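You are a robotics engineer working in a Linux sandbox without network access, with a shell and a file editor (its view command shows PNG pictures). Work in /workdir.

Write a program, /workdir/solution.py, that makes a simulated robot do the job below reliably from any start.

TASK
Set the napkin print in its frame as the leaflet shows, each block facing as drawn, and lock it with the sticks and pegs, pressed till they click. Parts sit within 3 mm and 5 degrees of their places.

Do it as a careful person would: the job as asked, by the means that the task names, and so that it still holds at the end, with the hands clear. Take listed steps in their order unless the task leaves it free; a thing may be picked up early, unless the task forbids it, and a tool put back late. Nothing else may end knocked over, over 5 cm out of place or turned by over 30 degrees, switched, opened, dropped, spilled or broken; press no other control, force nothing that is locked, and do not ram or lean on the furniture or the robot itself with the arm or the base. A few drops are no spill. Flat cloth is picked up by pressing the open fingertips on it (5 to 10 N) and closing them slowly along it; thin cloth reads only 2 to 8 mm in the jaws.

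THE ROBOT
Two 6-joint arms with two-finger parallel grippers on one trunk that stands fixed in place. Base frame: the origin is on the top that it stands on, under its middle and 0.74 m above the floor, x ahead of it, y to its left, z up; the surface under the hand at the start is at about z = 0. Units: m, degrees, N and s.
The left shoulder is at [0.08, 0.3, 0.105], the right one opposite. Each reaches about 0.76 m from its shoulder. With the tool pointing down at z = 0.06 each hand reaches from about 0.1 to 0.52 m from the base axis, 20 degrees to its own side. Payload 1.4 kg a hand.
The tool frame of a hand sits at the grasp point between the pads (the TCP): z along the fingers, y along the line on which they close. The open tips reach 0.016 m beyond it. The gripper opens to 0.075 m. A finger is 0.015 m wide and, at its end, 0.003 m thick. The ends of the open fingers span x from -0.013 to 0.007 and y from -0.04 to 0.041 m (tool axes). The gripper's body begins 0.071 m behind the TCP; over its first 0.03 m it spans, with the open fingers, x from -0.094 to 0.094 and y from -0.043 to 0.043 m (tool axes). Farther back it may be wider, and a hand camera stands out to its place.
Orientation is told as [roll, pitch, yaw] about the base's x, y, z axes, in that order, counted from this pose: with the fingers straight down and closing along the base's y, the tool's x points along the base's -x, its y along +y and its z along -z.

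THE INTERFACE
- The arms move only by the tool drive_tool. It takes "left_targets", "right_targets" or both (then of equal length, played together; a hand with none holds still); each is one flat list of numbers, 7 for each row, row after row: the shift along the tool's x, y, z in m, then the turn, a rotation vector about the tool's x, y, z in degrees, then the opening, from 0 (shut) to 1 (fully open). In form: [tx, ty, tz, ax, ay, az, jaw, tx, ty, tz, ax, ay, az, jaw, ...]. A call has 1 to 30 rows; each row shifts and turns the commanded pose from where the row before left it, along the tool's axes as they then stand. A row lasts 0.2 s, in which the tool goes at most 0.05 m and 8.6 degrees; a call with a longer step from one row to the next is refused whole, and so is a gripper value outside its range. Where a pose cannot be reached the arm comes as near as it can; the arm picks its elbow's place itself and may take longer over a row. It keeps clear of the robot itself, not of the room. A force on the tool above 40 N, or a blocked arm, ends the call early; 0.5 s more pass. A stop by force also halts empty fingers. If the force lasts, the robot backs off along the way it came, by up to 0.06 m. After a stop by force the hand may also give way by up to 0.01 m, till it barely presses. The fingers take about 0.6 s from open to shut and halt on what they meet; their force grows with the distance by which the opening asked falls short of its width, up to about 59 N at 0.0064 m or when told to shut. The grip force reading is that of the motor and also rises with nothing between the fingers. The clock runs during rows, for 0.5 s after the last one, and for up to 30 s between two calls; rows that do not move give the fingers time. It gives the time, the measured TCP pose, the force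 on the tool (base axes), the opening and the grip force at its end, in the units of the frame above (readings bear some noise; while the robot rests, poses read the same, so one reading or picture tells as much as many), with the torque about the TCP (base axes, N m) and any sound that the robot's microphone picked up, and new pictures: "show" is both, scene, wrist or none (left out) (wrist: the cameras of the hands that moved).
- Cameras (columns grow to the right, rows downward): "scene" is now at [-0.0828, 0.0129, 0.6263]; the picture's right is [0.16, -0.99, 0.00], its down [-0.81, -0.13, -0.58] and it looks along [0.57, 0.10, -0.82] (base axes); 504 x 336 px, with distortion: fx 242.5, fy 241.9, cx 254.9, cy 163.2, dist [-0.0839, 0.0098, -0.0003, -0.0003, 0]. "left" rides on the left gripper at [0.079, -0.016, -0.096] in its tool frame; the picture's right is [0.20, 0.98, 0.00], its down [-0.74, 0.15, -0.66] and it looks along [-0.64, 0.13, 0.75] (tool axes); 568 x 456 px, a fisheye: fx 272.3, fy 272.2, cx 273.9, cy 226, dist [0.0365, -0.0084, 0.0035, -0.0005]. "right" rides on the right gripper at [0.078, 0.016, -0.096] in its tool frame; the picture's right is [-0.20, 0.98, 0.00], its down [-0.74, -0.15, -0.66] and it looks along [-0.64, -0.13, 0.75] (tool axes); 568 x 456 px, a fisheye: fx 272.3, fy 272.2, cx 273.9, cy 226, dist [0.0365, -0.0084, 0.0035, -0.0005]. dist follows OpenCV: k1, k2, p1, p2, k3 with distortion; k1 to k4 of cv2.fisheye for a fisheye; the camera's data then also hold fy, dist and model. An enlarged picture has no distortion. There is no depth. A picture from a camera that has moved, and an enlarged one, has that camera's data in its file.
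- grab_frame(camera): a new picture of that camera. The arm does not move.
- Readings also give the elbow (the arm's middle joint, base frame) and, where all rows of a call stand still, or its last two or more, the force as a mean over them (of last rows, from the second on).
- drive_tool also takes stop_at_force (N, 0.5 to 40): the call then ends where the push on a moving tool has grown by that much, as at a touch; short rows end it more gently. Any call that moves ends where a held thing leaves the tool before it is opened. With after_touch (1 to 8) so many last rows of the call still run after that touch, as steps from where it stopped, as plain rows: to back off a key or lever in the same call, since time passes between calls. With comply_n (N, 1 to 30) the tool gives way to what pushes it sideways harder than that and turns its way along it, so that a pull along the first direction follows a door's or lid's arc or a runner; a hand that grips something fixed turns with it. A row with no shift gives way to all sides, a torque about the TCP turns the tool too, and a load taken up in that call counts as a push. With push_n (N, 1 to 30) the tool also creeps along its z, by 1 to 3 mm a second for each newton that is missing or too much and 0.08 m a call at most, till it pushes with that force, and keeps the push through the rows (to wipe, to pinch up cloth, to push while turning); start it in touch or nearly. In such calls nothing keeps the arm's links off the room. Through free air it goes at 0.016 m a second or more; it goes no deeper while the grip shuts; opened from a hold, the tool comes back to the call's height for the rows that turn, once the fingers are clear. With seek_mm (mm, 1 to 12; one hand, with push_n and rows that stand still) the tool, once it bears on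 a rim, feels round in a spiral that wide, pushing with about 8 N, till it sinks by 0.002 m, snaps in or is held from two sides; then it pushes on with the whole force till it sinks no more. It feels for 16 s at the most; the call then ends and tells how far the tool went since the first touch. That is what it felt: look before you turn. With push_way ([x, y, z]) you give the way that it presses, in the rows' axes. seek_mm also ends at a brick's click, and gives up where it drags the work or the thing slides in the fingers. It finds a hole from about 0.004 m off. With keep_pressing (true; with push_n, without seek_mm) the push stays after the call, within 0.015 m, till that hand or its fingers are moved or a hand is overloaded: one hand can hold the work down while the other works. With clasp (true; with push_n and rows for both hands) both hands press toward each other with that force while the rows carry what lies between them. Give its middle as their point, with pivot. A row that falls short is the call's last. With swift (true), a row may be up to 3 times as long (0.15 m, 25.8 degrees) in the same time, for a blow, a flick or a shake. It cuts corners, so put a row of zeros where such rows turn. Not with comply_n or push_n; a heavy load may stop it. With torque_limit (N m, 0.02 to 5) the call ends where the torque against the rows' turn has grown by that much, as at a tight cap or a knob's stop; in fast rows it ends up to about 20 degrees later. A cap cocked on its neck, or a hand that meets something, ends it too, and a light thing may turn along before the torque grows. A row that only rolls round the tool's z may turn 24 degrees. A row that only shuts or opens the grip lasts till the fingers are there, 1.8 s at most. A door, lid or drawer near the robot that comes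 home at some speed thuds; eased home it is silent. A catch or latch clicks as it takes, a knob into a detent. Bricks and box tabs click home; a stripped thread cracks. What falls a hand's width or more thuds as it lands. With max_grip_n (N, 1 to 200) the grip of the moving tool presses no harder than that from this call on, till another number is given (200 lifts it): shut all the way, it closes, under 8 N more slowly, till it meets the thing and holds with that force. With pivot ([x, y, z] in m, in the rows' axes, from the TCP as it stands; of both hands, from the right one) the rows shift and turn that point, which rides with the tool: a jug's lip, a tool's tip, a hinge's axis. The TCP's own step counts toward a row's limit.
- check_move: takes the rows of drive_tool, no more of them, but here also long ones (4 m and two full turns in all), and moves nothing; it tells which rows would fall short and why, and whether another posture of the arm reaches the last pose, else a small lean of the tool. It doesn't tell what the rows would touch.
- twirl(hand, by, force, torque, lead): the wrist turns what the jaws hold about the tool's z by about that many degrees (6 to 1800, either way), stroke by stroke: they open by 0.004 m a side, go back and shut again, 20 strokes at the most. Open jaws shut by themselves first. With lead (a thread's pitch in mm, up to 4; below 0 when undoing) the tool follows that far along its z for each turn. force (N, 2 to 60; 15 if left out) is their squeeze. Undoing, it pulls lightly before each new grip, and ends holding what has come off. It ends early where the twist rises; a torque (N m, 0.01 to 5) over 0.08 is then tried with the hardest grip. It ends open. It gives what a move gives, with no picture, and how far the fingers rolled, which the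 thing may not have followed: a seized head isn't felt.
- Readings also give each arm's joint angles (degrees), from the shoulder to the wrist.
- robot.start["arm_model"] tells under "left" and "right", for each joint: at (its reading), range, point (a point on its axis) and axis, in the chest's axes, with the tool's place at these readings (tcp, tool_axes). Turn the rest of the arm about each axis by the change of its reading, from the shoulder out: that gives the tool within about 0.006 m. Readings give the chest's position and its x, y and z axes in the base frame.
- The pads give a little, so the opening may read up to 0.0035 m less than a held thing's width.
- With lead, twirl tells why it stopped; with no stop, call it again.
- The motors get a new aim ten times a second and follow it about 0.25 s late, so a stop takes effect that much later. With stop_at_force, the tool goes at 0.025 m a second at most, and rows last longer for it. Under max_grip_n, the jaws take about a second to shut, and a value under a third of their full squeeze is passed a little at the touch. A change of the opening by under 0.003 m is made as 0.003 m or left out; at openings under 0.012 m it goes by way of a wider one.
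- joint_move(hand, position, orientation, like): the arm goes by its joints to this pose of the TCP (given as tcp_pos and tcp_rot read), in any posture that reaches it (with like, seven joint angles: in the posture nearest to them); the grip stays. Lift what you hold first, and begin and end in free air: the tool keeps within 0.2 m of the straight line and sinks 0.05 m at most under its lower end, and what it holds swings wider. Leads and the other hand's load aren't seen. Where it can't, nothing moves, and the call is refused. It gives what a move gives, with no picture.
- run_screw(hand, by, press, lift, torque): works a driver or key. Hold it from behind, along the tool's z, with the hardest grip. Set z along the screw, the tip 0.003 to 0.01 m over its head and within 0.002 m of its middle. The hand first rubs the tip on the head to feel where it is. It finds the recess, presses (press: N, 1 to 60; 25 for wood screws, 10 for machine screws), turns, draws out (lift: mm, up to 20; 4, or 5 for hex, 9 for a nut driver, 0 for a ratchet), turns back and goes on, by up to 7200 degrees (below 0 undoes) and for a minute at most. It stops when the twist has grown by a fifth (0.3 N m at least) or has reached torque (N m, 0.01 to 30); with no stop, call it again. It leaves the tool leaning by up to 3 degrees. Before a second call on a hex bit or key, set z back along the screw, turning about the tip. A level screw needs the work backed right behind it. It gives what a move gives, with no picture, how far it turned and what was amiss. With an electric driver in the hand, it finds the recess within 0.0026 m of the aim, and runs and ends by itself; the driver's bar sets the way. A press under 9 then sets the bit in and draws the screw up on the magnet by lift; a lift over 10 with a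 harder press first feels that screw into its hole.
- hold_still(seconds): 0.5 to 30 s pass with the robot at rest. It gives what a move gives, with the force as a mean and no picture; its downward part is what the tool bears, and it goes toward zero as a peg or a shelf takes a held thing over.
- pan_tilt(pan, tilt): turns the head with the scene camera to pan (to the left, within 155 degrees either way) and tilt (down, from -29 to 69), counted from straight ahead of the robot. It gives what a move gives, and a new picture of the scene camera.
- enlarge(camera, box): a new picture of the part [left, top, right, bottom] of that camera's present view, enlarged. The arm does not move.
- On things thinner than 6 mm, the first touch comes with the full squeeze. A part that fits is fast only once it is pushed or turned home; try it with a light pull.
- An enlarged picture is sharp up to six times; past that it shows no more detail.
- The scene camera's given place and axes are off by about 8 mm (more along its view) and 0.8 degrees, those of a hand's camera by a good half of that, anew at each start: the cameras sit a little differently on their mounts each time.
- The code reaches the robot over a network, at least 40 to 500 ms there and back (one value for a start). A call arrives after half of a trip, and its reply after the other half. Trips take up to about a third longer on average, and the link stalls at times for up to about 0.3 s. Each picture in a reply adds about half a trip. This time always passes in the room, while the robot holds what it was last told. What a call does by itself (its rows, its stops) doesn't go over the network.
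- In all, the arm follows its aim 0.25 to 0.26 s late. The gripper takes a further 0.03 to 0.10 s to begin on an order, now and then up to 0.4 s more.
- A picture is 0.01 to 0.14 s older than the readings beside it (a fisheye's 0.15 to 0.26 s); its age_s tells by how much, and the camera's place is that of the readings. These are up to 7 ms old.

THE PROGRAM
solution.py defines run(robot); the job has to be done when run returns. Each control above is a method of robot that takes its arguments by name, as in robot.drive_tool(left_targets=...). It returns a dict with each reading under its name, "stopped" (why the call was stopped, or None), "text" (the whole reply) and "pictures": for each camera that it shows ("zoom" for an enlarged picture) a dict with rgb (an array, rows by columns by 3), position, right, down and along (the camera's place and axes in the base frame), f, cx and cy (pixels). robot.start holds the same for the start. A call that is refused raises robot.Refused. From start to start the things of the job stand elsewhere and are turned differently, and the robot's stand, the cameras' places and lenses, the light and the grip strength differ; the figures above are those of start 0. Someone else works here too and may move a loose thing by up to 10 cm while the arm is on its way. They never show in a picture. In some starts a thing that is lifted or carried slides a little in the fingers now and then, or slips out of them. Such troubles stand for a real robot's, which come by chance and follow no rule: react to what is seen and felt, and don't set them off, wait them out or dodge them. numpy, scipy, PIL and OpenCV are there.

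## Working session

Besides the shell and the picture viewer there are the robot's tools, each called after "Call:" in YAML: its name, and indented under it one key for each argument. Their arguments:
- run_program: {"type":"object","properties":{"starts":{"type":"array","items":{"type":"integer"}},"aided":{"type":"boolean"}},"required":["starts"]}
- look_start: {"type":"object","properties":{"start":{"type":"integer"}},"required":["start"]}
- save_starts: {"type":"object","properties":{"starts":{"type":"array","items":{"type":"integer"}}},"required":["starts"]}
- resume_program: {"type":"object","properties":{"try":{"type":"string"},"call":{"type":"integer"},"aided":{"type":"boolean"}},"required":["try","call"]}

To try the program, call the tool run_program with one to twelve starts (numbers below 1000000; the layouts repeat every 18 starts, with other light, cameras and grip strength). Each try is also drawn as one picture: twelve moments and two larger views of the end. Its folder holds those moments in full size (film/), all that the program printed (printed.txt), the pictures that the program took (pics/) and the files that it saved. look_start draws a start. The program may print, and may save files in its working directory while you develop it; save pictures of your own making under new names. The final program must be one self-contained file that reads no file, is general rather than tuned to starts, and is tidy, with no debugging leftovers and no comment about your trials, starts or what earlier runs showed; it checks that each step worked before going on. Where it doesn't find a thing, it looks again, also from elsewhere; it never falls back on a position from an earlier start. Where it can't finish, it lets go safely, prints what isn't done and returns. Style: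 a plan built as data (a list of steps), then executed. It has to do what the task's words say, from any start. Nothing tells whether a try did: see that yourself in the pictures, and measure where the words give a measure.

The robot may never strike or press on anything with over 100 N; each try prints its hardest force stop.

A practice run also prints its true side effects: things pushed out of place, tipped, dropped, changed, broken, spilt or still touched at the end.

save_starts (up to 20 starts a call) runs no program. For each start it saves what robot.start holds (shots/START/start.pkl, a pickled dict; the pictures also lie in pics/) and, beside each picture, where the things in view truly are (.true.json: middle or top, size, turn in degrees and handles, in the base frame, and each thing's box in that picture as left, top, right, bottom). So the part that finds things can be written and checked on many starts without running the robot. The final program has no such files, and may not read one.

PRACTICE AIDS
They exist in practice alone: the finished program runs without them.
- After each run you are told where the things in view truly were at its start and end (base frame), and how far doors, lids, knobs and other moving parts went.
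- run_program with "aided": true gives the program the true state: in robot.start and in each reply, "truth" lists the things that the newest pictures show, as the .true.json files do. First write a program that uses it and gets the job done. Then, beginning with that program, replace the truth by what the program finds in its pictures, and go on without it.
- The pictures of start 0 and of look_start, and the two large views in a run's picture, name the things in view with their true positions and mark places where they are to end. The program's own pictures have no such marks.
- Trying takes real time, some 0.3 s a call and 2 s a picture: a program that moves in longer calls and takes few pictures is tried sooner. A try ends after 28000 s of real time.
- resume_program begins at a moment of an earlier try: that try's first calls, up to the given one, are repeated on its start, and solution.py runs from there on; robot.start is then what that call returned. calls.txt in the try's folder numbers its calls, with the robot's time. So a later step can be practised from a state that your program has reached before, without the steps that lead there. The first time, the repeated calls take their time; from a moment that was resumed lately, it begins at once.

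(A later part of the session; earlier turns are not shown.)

```bash
cd /workdir; cat dev/k_geom.py dev/k_kin.py dev/k_view.py dev/k_edges.py
```

```text
import collections
import contextlib
import copy
import functools
import itertools
import math
from dataclasses import dataclass, field

import cv2
import numpy as np
from scipy.spatial import ConvexHull
from scipy.spatial.transform import Rotation

# Lengths are in millimetres and angles in degrees; poses are 4 x 4 matrices.
X, Y, Z = np.eye(3)
DOWN = np.diag([-1.0, 1.0, -1.0])


def unit(v):
    v = np.asarray(v, float)
    return v / (np.linalg.norm(v, axis=-1, keepdims=True) + 1e-12)


def turn(vector):
    vector = np.asarray(vector, float)
    return Rotation.from_rotvec(vector.reshape(-1, 3), degrees=True).as_matrix().reshape(*vector.shape, 3)


def turn_of(matrix):
    return Rotation.from_matrix(matrix[..., :3, :3]).as_rotvec(degrees=True)


def pose(at=(0, 0, 0), axes=None):
    result = np.eye(4)
    result[:3, 3] = at
    if axes is not None:
        result[:3, :3] = axes[:3, :3]
    return result


def inv(T):
    return np.linalg.inv(T)


def carry(T, points):
    """Points moved by a pose, or by each of a stack of poses."""
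    shift = T[:3, 3] if T.ndim == 2 else T[..., None, :3, 3]
    return np.asarray(points, float) @ np.swapaxes(T[..., :3, :3], -1, -2) + shift


def shifted(T, by):
    return pose(T[:3, 3] + by, T)


def turned(T, vector, about=None):
    about = T[:3, 3] if about is None else about
    R = turn(vector)
    return pose(about + R @ (T[:3, 3] - about), R @ T[:3, :3])


def angle(a, b):
    return math.degrees(math.acos(np.clip(unit(a) @ unit(b), -1, 1)))


def swing(a, b):
    """The least turn that takes direction a to direction b."""
    return unit(np.cross(a, b)) * angle(a, b)


def nearest_axis(v):
    index = np.abs(v).argmax()
    return np.eye(3)[index] * np.sign(v[index])


def nearest_like(T, reference):
    """The axes that lie along those of `reference` and are nearest to those of T."""
    return reference[:3, :3] @ np.round(reference[:3, :3].T @ T[:3, :3])


def apart(A, B):
    return np.linalg.norm(A[:3, 3] - B[:3, 3]), np.linalg.norm(turn_of(A[:3, :3] @ B[:3, :3].T))


def wrap(degrees):
    return (degrees + 180) % 360 - 180


def heading(v):
    return math.degrees(math.atan2(v[1], v[0]))


def between(A, B, millimetres, degrees):
    """Poses on the straight way from A to B, in steps no longer than given."""
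    distance, rotation = apart(A, B)
    count = max(1, math.ceil(max(distance / millimetres, rotation / degrees)))
    shift, vector = B[:3, 3] - A[:3, 3], turn_of(B[:3, :3] @ A[:3, :3].T)
    return [pose(A[:3, 3] + shift * share, turn(vector * share) @ A[:3, :3]) for share in np.arange(1, count + 1) / count]


class Linkage:
    """Kinematics of one arm: a turning base, three hinges in a plane and a two-axis wrist."""

    MASSES = np.array([0, 1.3, 1.0, 0.45, 0, 0.7])

    def __init__(self, model, chest):
        self.used = used = [i for i, (low, high) in enumerate(model["range"]) if high > low]
        self.at = np.array(model["at"])[used]
        self.low, self.high = np.array(model["range"], float)[used].T
        self.points = (np.array(model["point"])[used] + chest) * 1000
        self.axes = unit(np.array(model["axis"])[used])
        axes = Rotation.from_matrix(np.array(model["tool_axes"]).T).as_matrix()
        self.tool = pose((np.array(model["tcp"]) + chest) * 1000, axes)
        self.base = self.points[0] * [1, 1, 0]
        lines = np.column_stack([self.axes[4], -self.axes[5]])
        along = np.linalg.lstsq(lines, self.points[5] - self.points[4], rcond=None)[0]
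        wrist = self.points[4] + along[0] * self.axes[4]
        self.wrist = carry(inv(self.tool), wrist)
        self.plane = heading(np.cross(self.axes[1], Z))
        flat = turn(-self.plane * Z)
        joints = (np.vstack([self.points[1:4], wrist]) - self.base) @ flat.T
        joints = joints[:, 0] + 1j * joints[:, 2]
        self.shoulder, self.links = joints[0], np.diff(joints)
        self.wrist_at = self._wrist_angles(flat @ axes)
        self.signs = np.sign([self.axes[0] @ Z, self.axes[4] @ X, self.axes[5] @ Z])
        self.middles = (self.points + np.vstack([self.points[1:], self.tool[:3, 3]])) / 2

    @staticmethod
    def _wrist_angles(R):
        R = R @ DOWN
        return np.degrees(np.stack([np.arctan2(R[..., 0, 2], R[..., 2, 2]), -np.arcsin(np.clip(R[..., 1, 2], -1, 1)),
                                    np.arctan2(R[..., 1, 0], R[..., 1, 1])], -1))

    def frames(self, joints):
        """How each link has moved from the model's posture."""
        result, T = [], np.eye(4)
        for point, R in zip(self.points, turn(self.axes * (joints - self.at)[:, None])):
            T = T @ pose(point - R @ point, R)
            result.append(T)
        return np.array(result)

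    def forward(self, joints):
        return self.frames(joints)[-1] @ self.tool

    def hinges(self, joints):
        """A point on each joint's axis, and the axis."""
        frames = self.frames(joints)
        return carry(frames, self.points[:, None])[:, 0], (frames[:, :3, :3] @ self.axes[..., None])[..., 0]

    def loads(self, joints):
        """The torque that the arm's weight puts on each joint, in N m."""
        points, axes = self.hinges(joints)
        middles = carry(self.frames(joints), self.middles[:, None])[:, 0]
        levers = np.einsum("jik,jk->ji", middles - points[:, None], np.cross(axes, Z))
        return np.triu(levers) @ self.MASSES / 100

    def inverse(self, T):
        """The joint angles for a tool pose or a stack of them; not a number out of reach."""
        wrist = T[..., :3, :3] @ self.wrist + T[..., :3, 3] - self.base
        plane = np.degrees(np.arctan2(wrist[..., 1], wrist[..., 0]))
        angles = self._wrist_angles(turn(-plane[..., None] * Z) @ T[..., :3, :3]) - self.wrist_at
        pitch, lean, roll = np.moveaxis(angles, -1, 0)
        end = np.hypot(wrist[..., 0], wrist[..., 1]) + 1j * wrist[..., 2] - self.links[2] * np.exp(-1j * np.radians(pitch))
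        span = end - self.shoulder
        upper, fore = np.abs(self.links[:2])
        cosine = (abs(span) ** 2 + upper ** 2 - fore ** 2) / (2 * upper * abs(span))
        first = upper * np.exp(1j * (np.angle(span) + np.arccos(np.clip(cosine, -1, 1))))
        a, b = -np.degrees(np.angle([first / self.links[0], (span - first) / self.links[1]]))
        change = [self.signs[0] * (plane - self.plane), a, b - a, pitch - b, self.signs[1] * lean, self.signs[2] * roll]
        return np.where(np.abs(cosine)[..., None] < 1, wrap(self.at + np.stack(change, -1)), np.nan)

    def margin(self, joints):
        """How far the nearest joint is from its limit."""
        return np.nan_to_num(np.minimum(joints - self.low, self.high - joints).min(-1), nan=-90.0)
class View:
    """One picture with its lens; `pose` is the camera's place as the robot reads it."""

    def __init__(self, picture):
        axes = np.array([picture["right"], picture["down"], picture["along"]], float).T
        self.pose = pose(np.array(picture["position"]) * 1000, Rotation.from_matrix(axes).as_matrix())
        self.focal = np.array([picture["f"], picture.get("fy", picture["f"])], float)
        self.centre = np.array([picture["cx"], picture["cy"]], float) - 0.5
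        self.lens, self.dist = picture.get("model"), np.array(picture.get("dist", np.zeros(5)), float)
        self.rgb = np.asarray(picture["rgb"])
        self.size = np.array(self.rgb.shape[1::-1])
        self.log = np.log(cv2.GaussianBlur(self.rgb.astype(np.float32), (0, 0), 0.7) + 10)
        self.valid = np.ones(self.rgb.shape[:2], np.uint8)
        if self.lens == "fisheye":
            rows, columns = np.indices(self.valid.shape)
            self.valid[np.hypot(columns - self.centre[0], rows - self.centre[1]) > 1.03 * self.focal[0]] = 0

    def pixels(self, points):
        """Where points given in the camera's axes show."""
        k, flat, depth = self.dist, points[..., :2], points[..., 2:]
        if self.lens == "fisheye":
            radius = np.linalg.norm(flat, axis=-1, keepdims=True) + 1e-9
            t = np.arctan2(radius, depth)
            q = flat / radius * t * (1 + t ** 2 * (k[0] + t ** 2 * (k[1] + t ** 2 * (k[2] + t ** 2 * k[3]))))
        else:
            q = flat / np.maximum(depth, 1.0)
            r2 = np.minimum((q * q).sum(-1, keepdims=True), 3.0)
            q = q * (1 + k[0] * r2 + k[1] * r2 ** 2)
        return q * self.focal + self.centre

    def rays(self, pixels):
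        k, q = self.dist, (np.asarray(pixels, float) - self.centre) / self.focal
        seen = radius = np.linalg.norm(q, axis=-1, keepdims=True) + 1e-9
        terms = k[:4] if self.lens == "fisheye" else [k[0], k[1], 0, 0]
        for _ in range(8):
            radius = seen / (1 + sum(term * radius ** (2 * i + 2) for i, term in enumerate(terms)))
        t = radius if self.lens == "fisheye" else np.arctan(radius)
        return np.concatenate([q / seen * np.sin(t), np.cos(t)], -1)

    def inside(self, pixels, border=3):
        within = np.all((pixels >= border) & (pixels <= self.size - 1 - border), -1)
        index = np.clip(np.rint(pixels), 0, self.size - 1).astype(int)
        return within & (self.valid[index[..., 1], index[..., 0]] > 0)

    def sample(self, pixels, image):
        grid = pixels.reshape(len(pixels), -1, 2).astype(np.float32)
        values = cv2.remap(image, grid[..., 0], grid[..., 1], cv2.INTER_LINEAR, borderMode=cv2.BORDER_REPLICATE)
        return values.reshape(pixels.shape[:-1] + image.shape[2:])


def disc(radius):
    return cv2.getStructuringElement(cv2.MORPH_ELLIPSE, (2 * radius + 1, 2 * radius + 1))


def grown(mask, pixels):
    return cv2.dilate(mask.astype(np.uint8), disc(pixels)) > 0


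class Solid:
    """A convex body."""

    def __init__(self, corners):
        hull = ConvexHull(corners)
        self.corners = np.asarray(corners, float)[hull.vertices]
        self.planes = np.unique(hull.equations.round(6), axis=0)
        self.middle = self.corners.mean(0)
        self.radius = np.linalg.norm(self.corners - self.middle, axis=1).max()

    def moved(self, T):
        result = copy.copy(self)
        result.corners, result.middle, result.planes = carry(T, self.corners), carry(T, self.middle), self.planes @ inv(T)
        return result

    def distance(self, points):
        return (points @ self.planes[:, :3].T + self.planes[:, 3]).max(-1)

    def hides(self, eye, points, grow):
        start = self.planes[:, :3] @ eye + self.planes[:, 3] - grow
        slope = (points - eye) @ self.planes[:, :3].T
        cross = -start / np.where(np.abs(slope) < 1e-9, 1e-9, slope)
        enter = np.where(slope < 0, cross, 0).max(-1)
        leave = np.where(slope >= 0, cross, 1).min(-1)
        return enter < leave


def box(low, high):
    return Solid(list(itertools.product(*zip(low, high))))


def clearance(points, solids, far=12.0):
    """How near each set of points comes to any of the solids, up to `far`."""
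    result, flat = np.full(len(points), far), points.reshape(-1, 3)
    owner = np.repeat(np.arange(len(points)), points.shape[1])
    order = np.argsort(flat[:, 2])
    flat, owner = flat[order], owner[order]
    least, most = flat.min(0), flat.max(0)
    for solid in solids:
        low, high = solid.corners.min(0) - far, solid.corners.max(0) + far
        if np.all(low < most) and np.all(high > least):
            below = flat[:np.searchsorted(flat[:, 2], high[2])]
            near = np.flatnonzero(np.all((below > low) & (below < high), 1))
            np.minimum.at(result, owner[near], solid.distance(flat[near]))
    return result


ANY = (0.0, 0.0, 0.0)
BRIGHTER = (1.0, 1.0, 1.0)
DARKER = (-1.0, -1.0, -1.0)


def edge(start, end, side, facing=(), contrast=ANY, weight=1.0, spacing=3.0, inset=0.5):
    """Samples along a straight edge, one row each.

    The edge shows when every direction in `facing` points at the camera. `contrast` is how the
    colour changes when crossing it toward `side`.
    """
    start, end = np.array(start, float), np.array(end, float)
    count = max(1, round(np.linalg.norm(end - start) / spacing))
    points = start + np.outer((np.arange(count) + inset) / (count - 1 + 2 * inset), end - start)
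    facing = np.ravel([*facing, ANY, ANY][:2])
    rest = np.concatenate([unit(end - start), unit(side), facing, unit(contrast), [weight]])
    return np.column_stack([points, np.tile(rest, (count, 1))])


POINT, ALONG, SIDE, FACE_A, FACE_B, CONTRAST = (slice(i, i + 3) for i in range(0, 18, 3))
WEIGHT = 18


def box_edges(low, high, weight=1.0, spacing=3.0, outward=ANY):
    rows, limits = [], np.array([low, high], float)
    for axis in range(3):
        a, b = (axis + 1) % 3, (axis + 2) % 3
        for i, j in itertools.product((0, 1), repeat=2):
            ends = limits.copy()
            ends[:, a], ends[:, b] = limits[i, a], limits[j, b]
            first, second = np.eye(3)[a] * (2 * i - 1), np.eye(3)[b] * (2 * j - 1)
            for facing, side, contrast, share in (((first, second), first - second, ANY, 0.5),
                                                  ((first, -second), second, outward, 1), ((-first, second), first, outward, 1)):
                rows.append(edge(*ends, side, facing, contrast, weight * share, spacing, 1.0))
    return np.vstack(rows)


@dataclass
class Sighting:
    """A shape's pose in a camera's axes, with how well its edges matched."""
    pose: np.ndarray
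    match: float = 0.0
    count: int = 0
    shown: float = 0.0
    information: np.ndarray = None

    @property
    def evidence(self):
        return (self.match - 0.4) * self.count


def facing_edges(shape, T):
    """The edge samples of a shape at T that it does not itself hide from the camera."""
    eye = inv(T)[:3, 3]
    rows = shape.edges(eye)
    sight = eye - rows[:, POINT]
    rows = rows[((sight * rows[:, FACE_A]).sum(1) >= 0) & ((sight * rows[:, FACE_B]).sum(1) >= 0)]
    for solid in shape.solids if len(shape.solids) > 1 else ():
        rows = rows[~solid.hides(eye, rows[:, POINT], -0.4)]
    return rows


def visible_edges(view, shape, T, screens):
    """The edge samples of a shape at T that the camera can see, and what share of them that is."""
    rows = facing_edges(shape, T)
    total = max(len(rows), 1)
    rows = rows[view.inside(view.pixels(carry(T, rows[:, POINT])))]
    points = carry(T, rows[:, POINT])
    for solid, grow in screens:
        shown = ~solid.hides(np.zeros(3), points, grow)
        rows, points = rows[shown], points[shown]
    return rows, len(rows) / total


def project_edges(view, rows, T):
    points = carry(T, rows[:, POINT])
    at = view.pixels(points)
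    along = unit(view.pixels(points + 0.2 * rows[:, ALONG] @ T[:3, :3].T) - at)
    normal = along[:, ::-1] * [1, -1]
    side = view.pixels(points + 0.2 * rows[:, SIDE] @ T[:3, :3].T) - at
    return at, along, normal * np.where((normal * side).sum(1, keepdims=True) < 0, -1, 1)


def edge_response(rows, gradient):
    contrast = rows[:, CONTRAST].reshape(len(rows), *[1] * (gradient.ndim - 2), 3)
    return np.where(np.any(contrast, -1), (gradient * contrast).sum(-1), np.linalg.norm(gradient, axis=-1))


def find_edges(view, image, rows, T, reach):
    """For each sample, the offsets and strengths of the four best edges across it in the picture."""
    at, along, normal = project_edges(view, rows, T)
    steps = np.arange(-reach - 2, reach + 3)
    grid = (at[:, None, None] + steps[:, None, None] * normal[:, None, None]
            + np.array([-1.2, 0, 1.2])[:, None] * along[:, None, None])
    profile = view.sample(grid, image).mean(2)
    response = edge_response(rows, (profile[:, 2:] - profile[:, :-2]) / 2)
    before, peak, after = response[:, :-2], response[:, 1:-1], response[:, 2:]
    strength = np.where((peak > before) & (peak >= after), peak, 0)
    offset = steps[2:-2] + np.clip((before - after) / (2 * (before - 2 * peak + after) - 1e-9), -0.5, 0.5)
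    best = np.argsort(-strength, 1)[:, :4]
    strength, offset = np.take_along_axis(strength, best, 1), np.take_along_axis(offset, best, 1)
    return at, normal, offset, np.clip((strength - 0.012) / 0.07, 0, 1) * (0.6 + 0.4 * strength / (strength[:, :1] + 1e-6))


def nudged(T, step):
    return pose(T[:3, 3] + step[:3], turn(step[3:]) @ T[:3, :3])


def difference(T, reference):
    return np.concatenate([T[:3, 3] - reference[:3, 3], turn_of(T[:3, :3] @ reference[:3, :3].T)])


def edge_slopes(view, points, origin, normal):
    """How far each sample moves across its edge, in pixels, per millimetre and degree of the pose."""
    at = view.pixels(points)
    shift = np.stack([((view.pixels(points + 0.05 * axis) - at) * normal).sum(1) / 0.05 for axis in np.eye(3)], 1)
    return np.column_stack([shift, np.radians(np.cross(points - origin, shift))])


def fit(view, shape, T, prior, screens=(), reaches=(10, 5, 3), anchor=None):
    """Moves a shape from T (camera axes) onto its edges; `prior` is the information that holds it at `anchor`."""
    anchor, image = T if anchor is None else anchor, shape.image(view, np.linalg.norm(T[:3, 3]))
    for reach in reaches:
        rows, shown = visible_edges(view, shape, T, screens)
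        if len(rows) < 8:
            return Sighting(T, information=prior)
        at, normal, offsets, strengths = find_edges(view, image, rows, T, reach)
        slopes = edge_slopes(view, carry(T, rows[:, POINT]), T[:3, 3], normal)
        index, start, step = np.arange(len(rows)), T, np.zeros(6)
        away = difference(start, anchor)
        for scale in np.geomspace(0.6 * reach, max(0.7, 0.2 * reach), 6):
            errors = offsets - (slopes @ step)[:, None]
            merits = strengths / (1 + (errors / scale) ** 2) ** 2
            best = merits.argmax(1)
            weights = merits[index, best] * rows[:, WEIGHT] / max(scale, 1.0) ** 2
            information = (slopes * weights[:, None]).T @ slopes
            step = np.linalg.solve(information + prior, slopes.T @ (weights * offsets[index, best]) - prior @ away)
        T = nudged(start, step)
    close = (strengths * np.exp(-((offsets - (slopes @ step)[:, None]) / 1.5) ** 2)).max(1)
    return Sighting(T, float(np.average(close, weights=rows[:, WEIGHT])), len(rows), shown, information)


def spread(millimetres, degrees, axes=np.eye(3)):
    """The information matrix for given uncertainties along and about the columns of `axes`."""
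    result = np.zeros((6, 6))
    result[:3, :3] = axes @ np.diag(np.ones(3) / np.square(millimetres)) @ axes.T
    result[3:, 3:] = axes @ np.diag(np.ones(3) / np.square(degrees)) @ axes.T
    return result


def slide_to_edges(view, shape, T, screens=(), reach=40, spins=(-4, -2, 0, 2, 4), sizes=(0.96, 1, 1.04)):
    """A coarse search: the camera turn and range that lay most of a shape's edges on edges of the picture."""
    rows, _ = visible_edges(view, shape, T, screens)
    if len(rows) < 8:
        return T
    rows = rows[::max(1, len(rows) // 160)]
    smooth = cv2.GaussianBlur(shape.image(view, np.linalg.norm(T[:3, 3])), (0, 0), 1.3)
    gradients = np.dstack([cv2.Sobel(smooth, cv2.CV_32F, *way) / 8 for way in ((1, 0), (0, 1))]) * view.valid[..., None]
    sight = unit(carry(T, rows[:, POINT]).mean(0))
    middle = view.pixels(sight * 100)
    shifts = np.array(list(itertools.product(np.arange(-reach, reach + 1, 3), repeat=2)), float)
    turns = turn(np.degrees(np.cross(sight, view.rays(middle + shifts))))
    best = (-1, T)
    for spin, size in itertools.product(spins, sizes):
        trial = shifted(turned(T, sight * spin, sight * 0), sight * (size - 1) * np.linalg.norm(T[:3, 3]))
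        normal = project_edges(view, rows, trial)[2]
        at = view.pixels(np.einsum("sij,nj->nsi", turns, carry(trial, rows[:, POINT])))
        index = np.clip(np.rint(at), 0, view.size - 1).astype(int)
        found = gradients[index[..., 1], index[..., 0]]
        across = found[..., :3] * normal[:, None, :1] + found[..., 3:] * normal[:, None, 1:]
        score = rows[:, WEIGHT] @ np.clip(edge_response(rows, across), 0, 0.07)
        if score.max() > best[0]:
            best = (score.max(), pose(axes=turns[score.argmax()]) @ trial)
    return best[1]
```

```bash
cd /workdir; cat dev/k_shapes.py dev/k_hand.py
```

```text
class Shape:
    """A rigid thing: the edges by which it is seen and the convex solids that it fills."""

    def __init__(self, rows, solids, colour=None, paint=None):
        """`paint` holds points at which its `colour` shows."""
        self.rows, self.solids, self.colour, self.paint = np.vstack(rows), solids, colour, paint
        self.corners = np.vstack([solid.corners for solid in solids])
        self.half = np.abs(self.corners).max(0)
        self.skin = np.vstack([self.corners, np.unique(box_edges(-self.half, self.half)[:, POINT], axis=0)])

    def edges(self, eye):
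        return self.rows

    def image(self, view, distance):
        """The form of a picture in which its edges show best."""
        return view.log


def leaf(start, end, width):
    start, end, t = np.array(start, float), np.array(end, float), np.arange(12) / 6
    across = unit(end - start)[::-1] * [1, -1]
    return start + np.outer(1 - np.abs(1 - t), end - start) + np.outer(width * np.sin(np.pi * t), across)


def bar(left, bottom, right, top):
    return np.array([(left, bottom), (right, bottom), (right, top), (left, top)], float)


def ring(centre, radius, contrast):
    ways = [turn(a * Z) @ X for a in range(0, 360, 24)]
    return [edge(centre + radius * u - 0.1 * np.cross(Z, u), centre + radius * u + 0.1 * np.cross(Z, u), u, [Z],
                 contrast) for u in ways]


class Block(Shape):
    """A wooden printing block with a raised, inked pattern on its +z face."""

    def __init__(self, length, width, ink, contrast, pattern):
        half = np.array([length / 2 - 0.2, width / 2 - 0.2, 11.6])
        rows = [box_edges(-half, half - 1.2 * Z, 0.6, 2.5 if length < 50 else 3.5)]
        for outline in pattern:
            for a, b in zip(outline, np.roll(outline, -1, 0)):
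                out = unit([b[1] - a[1], a[0] - b[0], 0])
                rows += [edge((*a, z), (*b, z), out, (Z, side), contrast) for z, side in ((11.6, -out), (10.4, out))]
        paint = [(*(point + outline.mean(0)) / 2, 11.6) for outline in pattern[1:] for point in outline]
        super().__init__(rows, [box(-half, half)], ink, np.array(paint))


def border_block(length):
    leaves = [leaf((x, -9.5), (x, 5.5), 4) for x in range(6 - length // 2, length // 2, 12)]
    return Block(length, 24, "blue", (1, 0.7, 0.1), [bar(1 - length / 2, 6.5, length / 2 - 1, 10.5)] + leaves)


def corner_block():
    angle_bar = np.array([(-10.5, -11), (-6.5, -11), (-6.5, 6.5), (11, 6.5), (11, 10.5), (-10.5, 10.5)])
    return Block(24, 24, "red", (0.3, 1, 0.7), [angle_bar, leaf((-5, 5), (9.2, -9.2), 5)])


def flower_block():
    leaves = [leaf((x, side * 1.1), (x + 14, side * 17), 3.5) for x in (-36, -22, -8) for side in (1, -1)]
    ways = [(turn(a * Z) @ X)[:2] for a in range(36, 360, 72)]
    petals = [leaf((28.2, 0) + 3.5 * u, (28.2, 0) + 16.1 * u, 4.75) for u in ways]
    return Block(96, 48, "green", (1, 0.5, 0.5), [bar(-42.2, -1, 13, 1)] + leaves + petals)


def stick(length):
    half = np.array([length / 2, 5, 9])
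    return Shape([box_edges(-half, half, 1, 2.5, (-1, 0.6, 0.6))], [box(-half, half)], "brown", np.outer(np.linspace(-0.48, 0.48, 20), length * X))


class Peg(Shape):
    """A turned brass peg; its pilot points along -z."""

    PROFILE = ((-23.5, 2.8), (-22.2, 3.8), (-16.6, 3.8), (-16.5, 5.3), (-2.5, 5.9), (10.5, 5.9), (10.6, 10.3),
               (21.3, 10.3), (23.5, 6.5))
    GOLD = (0.0, 0.0, 1.0)

    def __init__(self):
        ways = [turn(a * Z) @ X for a in range(0, 360, 30)]
        parts = (self.PROFILE[:3], self.PROFILE[3:6], self.PROFILE[6:])
        solids = [Solid([r * u + z * Z for z, r in part for u in ways]) for part in parts]
        super().__init__([np.zeros((0, 19))], solids, "gold", np.array(list(itertools.product((-2, 2), (-2, 2), range(-20, 21, 4)))))
        self.skin = np.array([np.interp(z, *np.transpose(self.PROFILE)) * u + z * Z for z in np.linspace(-23.5, 23.5, 22) for u in ways])

    def image(self, view, distance):
        """How little yellow each pixel is, with the brass's highlights painted over."""
        yellow = view.log[..., 1] - view.log[..., 2]
        yellow = np.minimum(yellow, np.percentile(yellow[::4, ::4][view.valid[::4, ::4] > 0], 15) + 0.8)
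        return -cv2.morphologyEx(yellow, cv2.MORPH_CLOSE, disc(round(2.2 * view.focal[0] / distance)))[..., None] * np.float32(self.GOLD)

    def edges(self, eye):
        rows, bearing, distance = [], heading(eye), math.hypot(*eye[:2])
        for (z0, r0), (z1, r1) in zip(self.PROFILE, self.PROFILE[1:]):
            if z1 - z0 > 3:
                limb = math.degrees(math.acos(np.clip((r0 + (r1 - r0) * (eye[2] - z0) / (z1 - z0)) / distance, -1, 1)))
                for u in turn(np.outer([bearing - limb, bearing + limb], Z)) @ X:
                    rows.append(edge(r0 * u + z0 * Z, r1 * u + z1 * Z, u, (), self.GOLD, 1, 1.6))
        for (z, r), way, arc in ((self.PROFILE[0], -1, 3), (self.PROFILE[6], -1, 7), (self.PROFILE[7], 1, 7)):
            side = bearing + (180 if way * (eye[2] - z) > 0 else 0)
            for a in np.linspace(-75, 75, 2 * arc + 1):
                if r < 4 or abs(a) > 40 or (way > 0 and abs(eye[2] - z) > 0.3 * distance):
                    u = turn((side + a) * Z) @ X
                    point, along = r * u + z * Z, 0.1 * np.cross(Z, u)
                    rows.append(edge(point - along, point + along, way * Z, (), self.GOLD))
        if abs(eye[2]) <= 0.3 * distance:
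            across = 5 * turn((bearing + 90) * Z) @ X
            rows.append(edge(23.5 * Z - across, 23.5 * Z + across, Z, (), self.GOLD, 1, 1.6))
        return np.vstack(rows)


PEG_LYING, PILOT = pose(8 * Z, turn(80 * Y)), 7.0

# The frame's axes: x away from the robot, y to the left, z up from its underside.
FRAME_INNER, FRAME_OUTER, FLOOR, RIM = np.array([61.5, 85.5]), np.array([71.5, 95.5]), 9.9, 19.0
HOLES = np.array([(-51.8, 13.0, FLOOR), (13.0, -75.8, FLOOR)])


def frame_shape():
    rows, solids = [], [box((*-FRAME_OUTER, 0), (*FRAME_OUTER, FLOOR))]
    for hole in HOLES:
        rows += ring(hole, 4.5, BRIGHTER)
    for out in (X, -X, Y, -Y):
        along = np.abs(np.cross(Z, out))

        def line(half, z):
            middle, arm = out * (half @ np.abs(out[:2])) + z * Z, along * (half @ along[:2] - 1)
            return middle - arm, middle + arm

        for ends, side, facing, contrast, weight in (
                (line(FRAME_INNER + 0.1, RIM), out, -out, BRIGHTER, 1), (line(FRAME_INNER, FLOOR - 0.2), -out, -out, BRIGHTER, 1),
                (line(FRAME_OUTER - 0.2, RIM), -out, out, BRIGHTER, 1), (line(FRAME_OUTER, 0), out, out, BRIGHTER, 0.4),
                (line(FRAME_INNER, RIM), out, out, ANY, 0.15), (line(FRAME_OUTER, RIM), out, -out, ANY, 0.25)):
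            rows.append(edge(*ends, side, [facing], contrast, weight, 4))
        inner = FRAME_INNER * np.abs(out[:2]) + FRAME_OUTER * along[:2]
        solids.append(Solid([p for half in (inner, FRAME_OUTER) for z in (FLOOR, RIM) for p in line(half + along[:2], z)]))
    return Shape(rows, solids)


# The board's axes: as the frame's, from the middle of its underside. It carries a rack for the pegs.
BOARD_HALF, BOARD_TOP = np.array([135.0, 400.0]), 9.0
RACK_LOW, RACK_HIGH = np.array([45.0, -370, BOARD_TOP]), np.array([85.0, -270, 21])
RACK_HOLES = np.array([(65.0, -295, 21), (65.0, -345, 21)])
FRAME_ON_BOARD = pose((-35, 0, BOARD_TOP))


def board_shape():
    felt = bar(*(4 - BOARD_HALF), *(BOARD_HALF - 4))
    rows = [edge((*a, BOARD_TOP), (*b, BOARD_TOP), (b[1] - a[1], a[0] - b[0], 0), [Z], (1, 0.6, 0.1), 1, 6)
            for a, b in zip(felt, np.roll(felt, -1, 0))]
    outer = bar(*-BOARD_HALF, *BOARD_HALF)
    for a, b in zip(outer, np.roll(outer, -1, 0)):
        out = (b[1] - a[1], a[0] - b[0], 0)
        rows += [edge((*a, z), (*b, z), out, [out], contrast, 0.4, 6) for z, contrast in ((BOARD_TOP, DARKER), (0, BRIGHTER))]
    rows += [box_edges(RACK_LOW, RACK_HIGH, 0.6, 4)] + ring(RACK_HOLES[0], 4.7, BRIGHTER) + ring(RACK_HOLES[1], 4.7, BRIGHTER)
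    return Shape(rows, [box((*-BOARD_HALF, 0), (*BOARD_HALF, BOARD_TOP)), box(RACK_LOW, RACK_HIGH)])


def post(x, y, radius, height):
    return Solid([radius * turn(a * Z) @ X + (x, y, z) for a in range(0, 360, 45) for z in (0, height)])


def leaflet_shape():
    """The leaflet leans back; its axes start at the middle of its foot."""
    ends, up = [210 * Y, -210 * Y], np.array([190.0, 0, 265])
    rows = [edge(*ends, X, (), (0, 0.3, 1), 1, 6)] + [edge(end, end + 0.15 * up, -end, (), (0, 0.3, 1), 1, 4) for end in ends]
    return Shape(rows, [Solid([end + corner for end in ends for corner in (0 * X, up - 25 * X, up * X)])])


class Group(Shape):
    """Several shapes at fixed poses, seen as one."""

    def __init__(self, members):
        self.members = members
        self.solids = [solid.moved(T) for shape, T in members for solid in shape.solids]

    def edges(self, eye):
        rows = [shape.edges(carry(inv(T), eye)).copy() for shape, T in self.members]
        for own, (_, T) in zip(rows, self.members):
            own[:, POINT] = carry(T, own[:, POINT])
            for columns in (ALONG, SIDE, FACE_A, FACE_B):
                own[:, columns] = own[:, columns] @ T[:3, :3].T
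        return np.vstack(rows)


SHAPES = {"corner": corner_block(), "short border": border_block(48), "long border": border_block(96),
          "flower": flower_block(), "short stick": stick(95), "long stick": stick(170), "peg": Peg()}
FRAME, BOARD, LEAFLET = frame_shape(), board_shape(), leaflet_shape()


ROBOT_STAND = [post(0, 0, 48, 700), post(60, 300, 40, 130), post(60, -300, 40, 130)]
DRESS_FORM = post(285, 470, 200, 800)  # In the board's axes: it stands beyond the far left corner.


class Trouble(Exception):
    """A step did not go as planned."""


class Defeat(Exception):
    """The job cannot be finished."""


# A finger's cross sections from its tip back: z, the x of its slanted edge, and its inner and outer y.
FINGER = ((17, -6, 0, 2.8), (-11, -31, 1, 7.7), (-49, -96, 2, 22), (-71, -96, 2, 8))
FINGER_FRONT, TIP, WIDE_OPEN = 6.5, 17.0, 75.0
HAND_BODY = [box((-94, -43, -150), (6, 43, -71)), box((-100, -56, -230), (12, 56, -150)), box((6, -40, -130), (95, 40, -88))]
BODY_CORNERS = np.vstack([solid.corners for solid in HAND_BODY])


@functools.cache
def finger_solids(opening):
    return [Solid([(x, side * (opening / 2 + y), z) for z, back, *ys in pair for x in (back, FINGER_FRONT) for y in ys])
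            for side in (1, -1) for pair in zip(FINGER, FINGER[1:])]


@functools.cache
def gripper_points(opening):
    """Points all over the gripper, to test it for room."""
    points = []
    for z in (TIP, 13, 8, 3, -3, -11, -20, -30, -40, -49, -60):
        back, *ys = (np.interp(-z, [-row[0] for row in FINGER], [row[i] for row in FINGER]) for i in (1, 2, 3))
        xs = np.linspace(back, FINGER_FRONT, min(6, math.ceil((FINGER_FRONT - back) / 6) + 1))
        points += [(x, side * (opening / 2 + y), z) for x in xs for y in ys for side in (1, -1)]
    for solid in HAND_BODY:
        grid = np.linspace(solid.corners.min(0), solid.corners.max(0), 4).T
        points += [p for p in itertools.product(*grid) if solid.distance(np.array(p)) > -1]
    return np.array(points)


def finger_outline(opening):
    rows = []
    for out in (Y, -Y):
        def line(start, end, side, facing, weight, count):
            a, b = (np.array([x, out[1] * (opening / 2 + y), z]) for x, y, z in (start, end))
            rows.append(edge(a, b, side, facing, BRIGHTER, weight, np.linalg.norm(b - a) / count))

        line((6.5, -0.1, 14), (6.5, 2.1, -35), -out, [out], 1, 16)
        line((5.6, 3.2, 14), (5.6, 7.6, -10.8), out, [-out], 1, 8)
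        line((5.6, 7.6, -10.8), (5.8, 21.8, -45), out, [-out], 1, 8)
        line((-8.3, -0.1, 14), (-34, 1.15, -14), -out, [-out], 1, 8)
        line((4.5, -0.1, 16), (-5.3, -0.1, 16), -out, [-out], 0.7, 8)
        line((5.9, 0.6, 16), (5.9, 2.2, 16), Z, (), 3, 3)
    return Shape(rows, finger_solids(opening)[:1])


class Calibration:
    """Where an arm's tool truly is for given joint readings, as a Kalman filter.

    The unknowns, six of each: the joints' offsets, their sag under load, their play, and the pose of the arm's base.
    """

    PLAY = np.array([0.25, 0.12, 0.12, 0.15, 0.2, 0.25])

    def __init__(self, linkage):
        self.linkage, self.state = linkage, np.zeros(24)
        self.cover = np.diag(np.concatenate([[3.0] * 6, [0.3] * 6, self.PLAY, [10.0, 10.0, 5.0], [1.0] * 3]) ** 2)

    def base(self):
        return nudged(pose(self.linkage.base), self.state[18:]) @ pose(-self.linkage.base)

    def true_joints(self, joints):
        offset, sag, play = self.state[:18].reshape(3, 6)
        return joints + offset + sag * self.linkage.loads(joints) + play

    def tool(self, joints):
        return self.base() @ self.linkage.forward(self.true_joints(joints))

    def joints_for(self, T, near):
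        """The readings that put the tool at T; they are exact for postures like `near`."""
        return self.linkage.inverse(inv(self.base()) @ T) - (self.true_joints(near) - near)

    def slopes(self, joints):
        points, axes = self.linkage.hinges(self.true_joints(joints))
        base, tip = self.base(), self.tool(joints)[:3, 3]
        points, axes = carry(base, np.vstack([points, [self.linkage.base] * 3])), np.vstack([axes @ base[:3, :3].T, X, Y, Z])
        turns = np.column_stack([np.radians(np.cross(axes, tip - points)), axes]).T
        own = turns[:, :6]
        return np.column_stack([own, own * self.linkage.loads(joints), own, np.eye(6)[:, :3], turns[:, 6:]])

    def moved(self, travel):
        kept = np.ones(24)
        kept[12:18] = np.exp(-np.abs(travel) / 3 - 0.05)
        self.state *= kept
        self.cover *= np.outer(kept, kept)
        self.cover[12:18, 12:18] += np.diag(self.PLAY ** 2 * (1 - kept[12:18] ** 2))

    def doubt(self, joints):
        """The covariance of the tool's pose as one picture would tell it."""
        slopes = self.slopes(joints)
        return slopes @ self.cover @ slopes.T + inv(spread(0.15, 0.08))

    def learn(self, joints, seen, information):
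        """Takes in the tool's pose as seen; `information` is what the picture added to `doubt`."""
        before = self.state.copy()
        for _ in range(3):
            slopes, doubt = self.slopes(joints), self.doubt(joints)
            gain = self.cover @ slopes.T @ inv(doubt)
            self.state = before + gain @ (difference(seen, self.tool(joints)) + slopes @ (self.state - before))
        self.cover -= gain @ (doubt - inv(inv(doubt) + information)) @ gain.T
        self.cover = (self.cover + self.cover.T) / 2


class Hand:
    """One arm with its gripper and camera. It is told true poses, and corrects for its errors and its friction."""

    STICTION = np.array([0.17, 0.33, 0.28, 0.25, 0.2, 0.25])
    TREMOR = np.outer([0.8, -0.68, 0.56, -0.44, 0.32, -0.2, 0.1, 0], [0.55, 1, 1, 1, 0.7, 0.8])
    STIFFNESS = np.array([1.4, 1.4, 1.4, 0.18, 0.18, 0.18])

    def __init__(self, robot, side):
        self.robot, self.side = robot, side
        self.linkage = Linkage(robot.start["arm_model"][side], np.array(robot.start["chest position"]))
        self.calibration = Calibration(self.linkage)
        self.joints, self.heard = self.linkage.at, ""
        self.note(robot.start)
        self.mount = inv(self.linkage.forward(self.joints)) @ View(robot.start["pictures"][side]).pose
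        self.jaw, self.held, self.grip, self.taken_at = WIDE_OPEN, None, None, None
        self.shunned = []
        self.forget_aim()

    def note(self, reply):
        axes = Rotation.from_euler("xyz", reply[f"{self.side}_tcp_rot"], degrees=True).as_matrix() @ DOWN
        joints = self.linkage.inverse(pose(np.array(reply[f"{self.side}_tcp_pos"]) * 1000, axes))
        if np.isnan(joints).any():
            joints = np.array(reply[f"{self.side}_joint angles"])[self.linkage.used]
        self.calibration.moved(joints - self.joints)
        self.joints, self.width = joints, reply[f"{self.side}_width"] * 1000
        self.force = np.array(reply.get(f"{self.side}_mean force", reply[f"{self.side}_force"]))
        self.reply = reply
        self.heard += str(reply.get("heard", ""))

    def forget_aim(self):
        self.wanted, self.lead = self.joints, np.zeros(6)
        self.aim = self.linkage.forward(self.joints)

    @property
    def tool(self):
        return self.calibration.tool(self.joints)

    @property
    def goal(self):
        """Where the tool was last told to be."""
        return self.calibration.tool(self.wanted)

    def height_over(self, T):
        """How far the held part is above a pose."""
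        return (self.tool @ self.grip - T)[2, 3]

    def posture(self, T):
        """The joint readings for a pose; the tool points farther outward where the reach asks for it."""
        outward = np.cross(unit((T[:3, 3] - self.linkage.base) * [1, 1, 0]), Z)
        for lean in range(90):
            leaning = turned(T, lean * outward)
            joints = self.calibration.joints_for(leaning, self.joints)
            if joints[3] < self.linkage.high[3] - 2:
                joints = self.calibration.joints_for(leaning, joints)
                return np.clip(joints, self.linkage.low + 1.5, self.linkage.high - 1.5)
        raise Trouble("a pose is out of reach")

    def targets(self, postures):
        poses = [self.aim, *map(self.linkage.forward, postures)]
        steps = [inv(A) @ B for A, B in zip(poses, poses[1:])]
        return {f"{self.side}_targets": [float(v) for T in steps for v in (*T[:3, 3] / 1000, *turn_of(T), self.jaw / WIDE_OPEN)]}

    def shun(self, T, cost):
        """Makes the planning avoid postures like the one for T."""
        self.shunned.append((self.posture(T), cost))

    def gets_to(self, T):
        """Asks the robot whether the arm can work at a pose without meeting the robot itself; if not, the pose is shunned."""
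        inward = unit((self.linkage.base - T[:3, 3]) * [1, 1, 0])
        postures = [self.posture(P) for P in (shifted(T, 45 * Z), T @ pose(-50 * Z), shifted(T, 8 * inward))]
        stops = [self.wanted, self.tucked(self.wanted), self.tucked(postures[0]), *postures]
        way = [joints for a, b in zip(stops, stops[1:]) for joints in np.linspace(a, b, 5)[1:]]
        with contextlib.suppress(self.robot.Refused):
            if "would meet" in self.robot.check_move(**self.targets(way))["text"]:
                self.shun(T, np.inf)
                return False
        return True

    def drive(self, aims, **options):
        for first in range(0, len(aims), 30):
            batch = aims[first:first + 30]
            self.note(self.robot.drive_tool(**self.targets(batch), **options))
            self.aim = self.linkage.forward(batch[-1])
            if self.reply["stopped"]:
                self.forget_aim()
                raise Trouble(f"the {self.side} arm was stopped: {self.reply['stopped']}")

    def play(self, postures, tremble=False, **options):
        """Moves through postures, one a row.

        Each aim leads its posture by the joints' friction. A fading tremor at the end shakes that friction out.
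        """
        aims = []
        for joints in postures:
            self.lead = np.clip(self.lead + 4 * (joints - self.wanted), -self.STICTION, self.STICTION)
            self.wanted = joints
            aims.append(joints + self.lead)
        if tremble:
            aims, self.lead = aims + list(self.wanted + self.TREMOR), np.zeros(6)
        self.drive(aims, **options)

    def anchor(self):
        """Commands the present posture outright, so that the rows, which are only steps, count from a known pose."""
        T, like = self.linkage.forward(self.wanted), np.array(self.reply[f"{self.side}_joint angles"])
        like[self.linkage.used] = self.wanted
        orientation = Rotation.from_matrix(T[:3, :3] @ DOWN).as_euler("xyz", degrees=True)
        self.note(self.robot.joint_move(hand=self.side, position=(T[:3, 3] / 1000).tolist(), orientation=orientation.tolist(), like=like.tolist()))
        self.aim, self.lead = T, np.zeros(6)

    def swing_to(self, start, end, millimetres=30.0):
        """Postures on the way from one to another by the joints."""
        poses = [self.linkage.forward(start + (end - start) * share) for share in np.linspace(0, 1, 9)]
        distance, rotation = np.max([apart(A, B) for A, B in zip(poses, poses[1:])], 0) * 8
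        count = max(1, math.ceil(max(distance / millimetres, rotation / 6.5)))
        return list(np.linspace(start, end, count + 1)[1:])

    def way(self, start, end, millimetres):
        """Postures on the straight line from one pose to another."""
        postures = [self.posture(start)]
        for T in between(start, end, 0.95 * millimetres, 6):
            postures += self.swing_to(postures[-1], self.posture(T), millimetres)
        return postures[1:]

    def tucked(self, joints):
        """A posture with the same heading and roll in which the arm is drawn in and the hand is high."""
        home = self.posture(pose(self.linkage.base + (190, 0, 130), DOWN))
        return np.array([joints[0], *home[1:5], joints[5]])

    def move(self, *poses, step=12.0, **options):
        poses = [self.goal, *poses]
        self.play([joints for A, B in zip(poses, poses[1:]) for joints in self.way(A, B, step)], **options)

    def settle(self, T):
        """Brings the tool to T in free air, by what the joints read."""
        self.move(T, step=8, tremble=True)
        for within in (1.0, 1.3, 1.6, 2.0, 2.5, 3.5):
            if max(apart(self.tool, self.goal)) < within:
                return
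            if within > 1.5 and apart(self.tool, self.goal)[0] > 4.5:
                break
            self.lead = np.clip(self.lead + 0.6 * (self.wanted - self.joints), -1, 1)
            self.drive(list(self.wanted + self.lead + self.TREMOR))
        raise Trouble(f"something is in the way of the {self.side} hand")

    def bear(self, force, posture=None, tremble=False):
        """Presses with a force at the fingertips: the joints' aims go as far beyond a posture as their softness asks."""
        posture = self.wanted if posture is None else posture
        points, axes = self.linkage.hinges(posture)
        levers = carry(self.linkage.forward(posture), TIP * Z) - points
        aim = posture + np.cross(axes, levers) @ force / 1000 / self.STIFFNESS
        self.play(self.swing_to(self.wanted, aim, 4) + [aim] * 3, tremble)

    def press(self, T):
        """Presses straight down from the pose T, harder and harder, eases off, and tells whether something has clicked."""
        def upright():
            return self.posture(shifted(T, (self.tool - T)[2, 3] * Z))

        drift = np.zeros(6)
        for force in (10, 15, 20, 24, 28, 32):
            if "snap" not in self.heard:
                self.bear(-force * Z, upright() - drift)
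                drift += 0.5 * (self.joints - upright())
        self.bear(0 * Z, upright())
        return "snap" in self.heard

    def open(self, millimetres, **options):
        self.jaw = float(np.clip(millimetres, 0, WIDE_OPEN))
        self.play([self.wanted], **options)

    def picture(self, box=None):
        if box is None:
            return View(self.robot.grab_frame(camera=self.side)["pictures"][self.side])
        return View(self.robot.enlarge(camera=self.side, box=[round(v) for v in box])["pictures"]["zoom"])

    def fingers(self):
        return [solid.moved(self.tool) for solid in finger_solids(round(self.width))]
```

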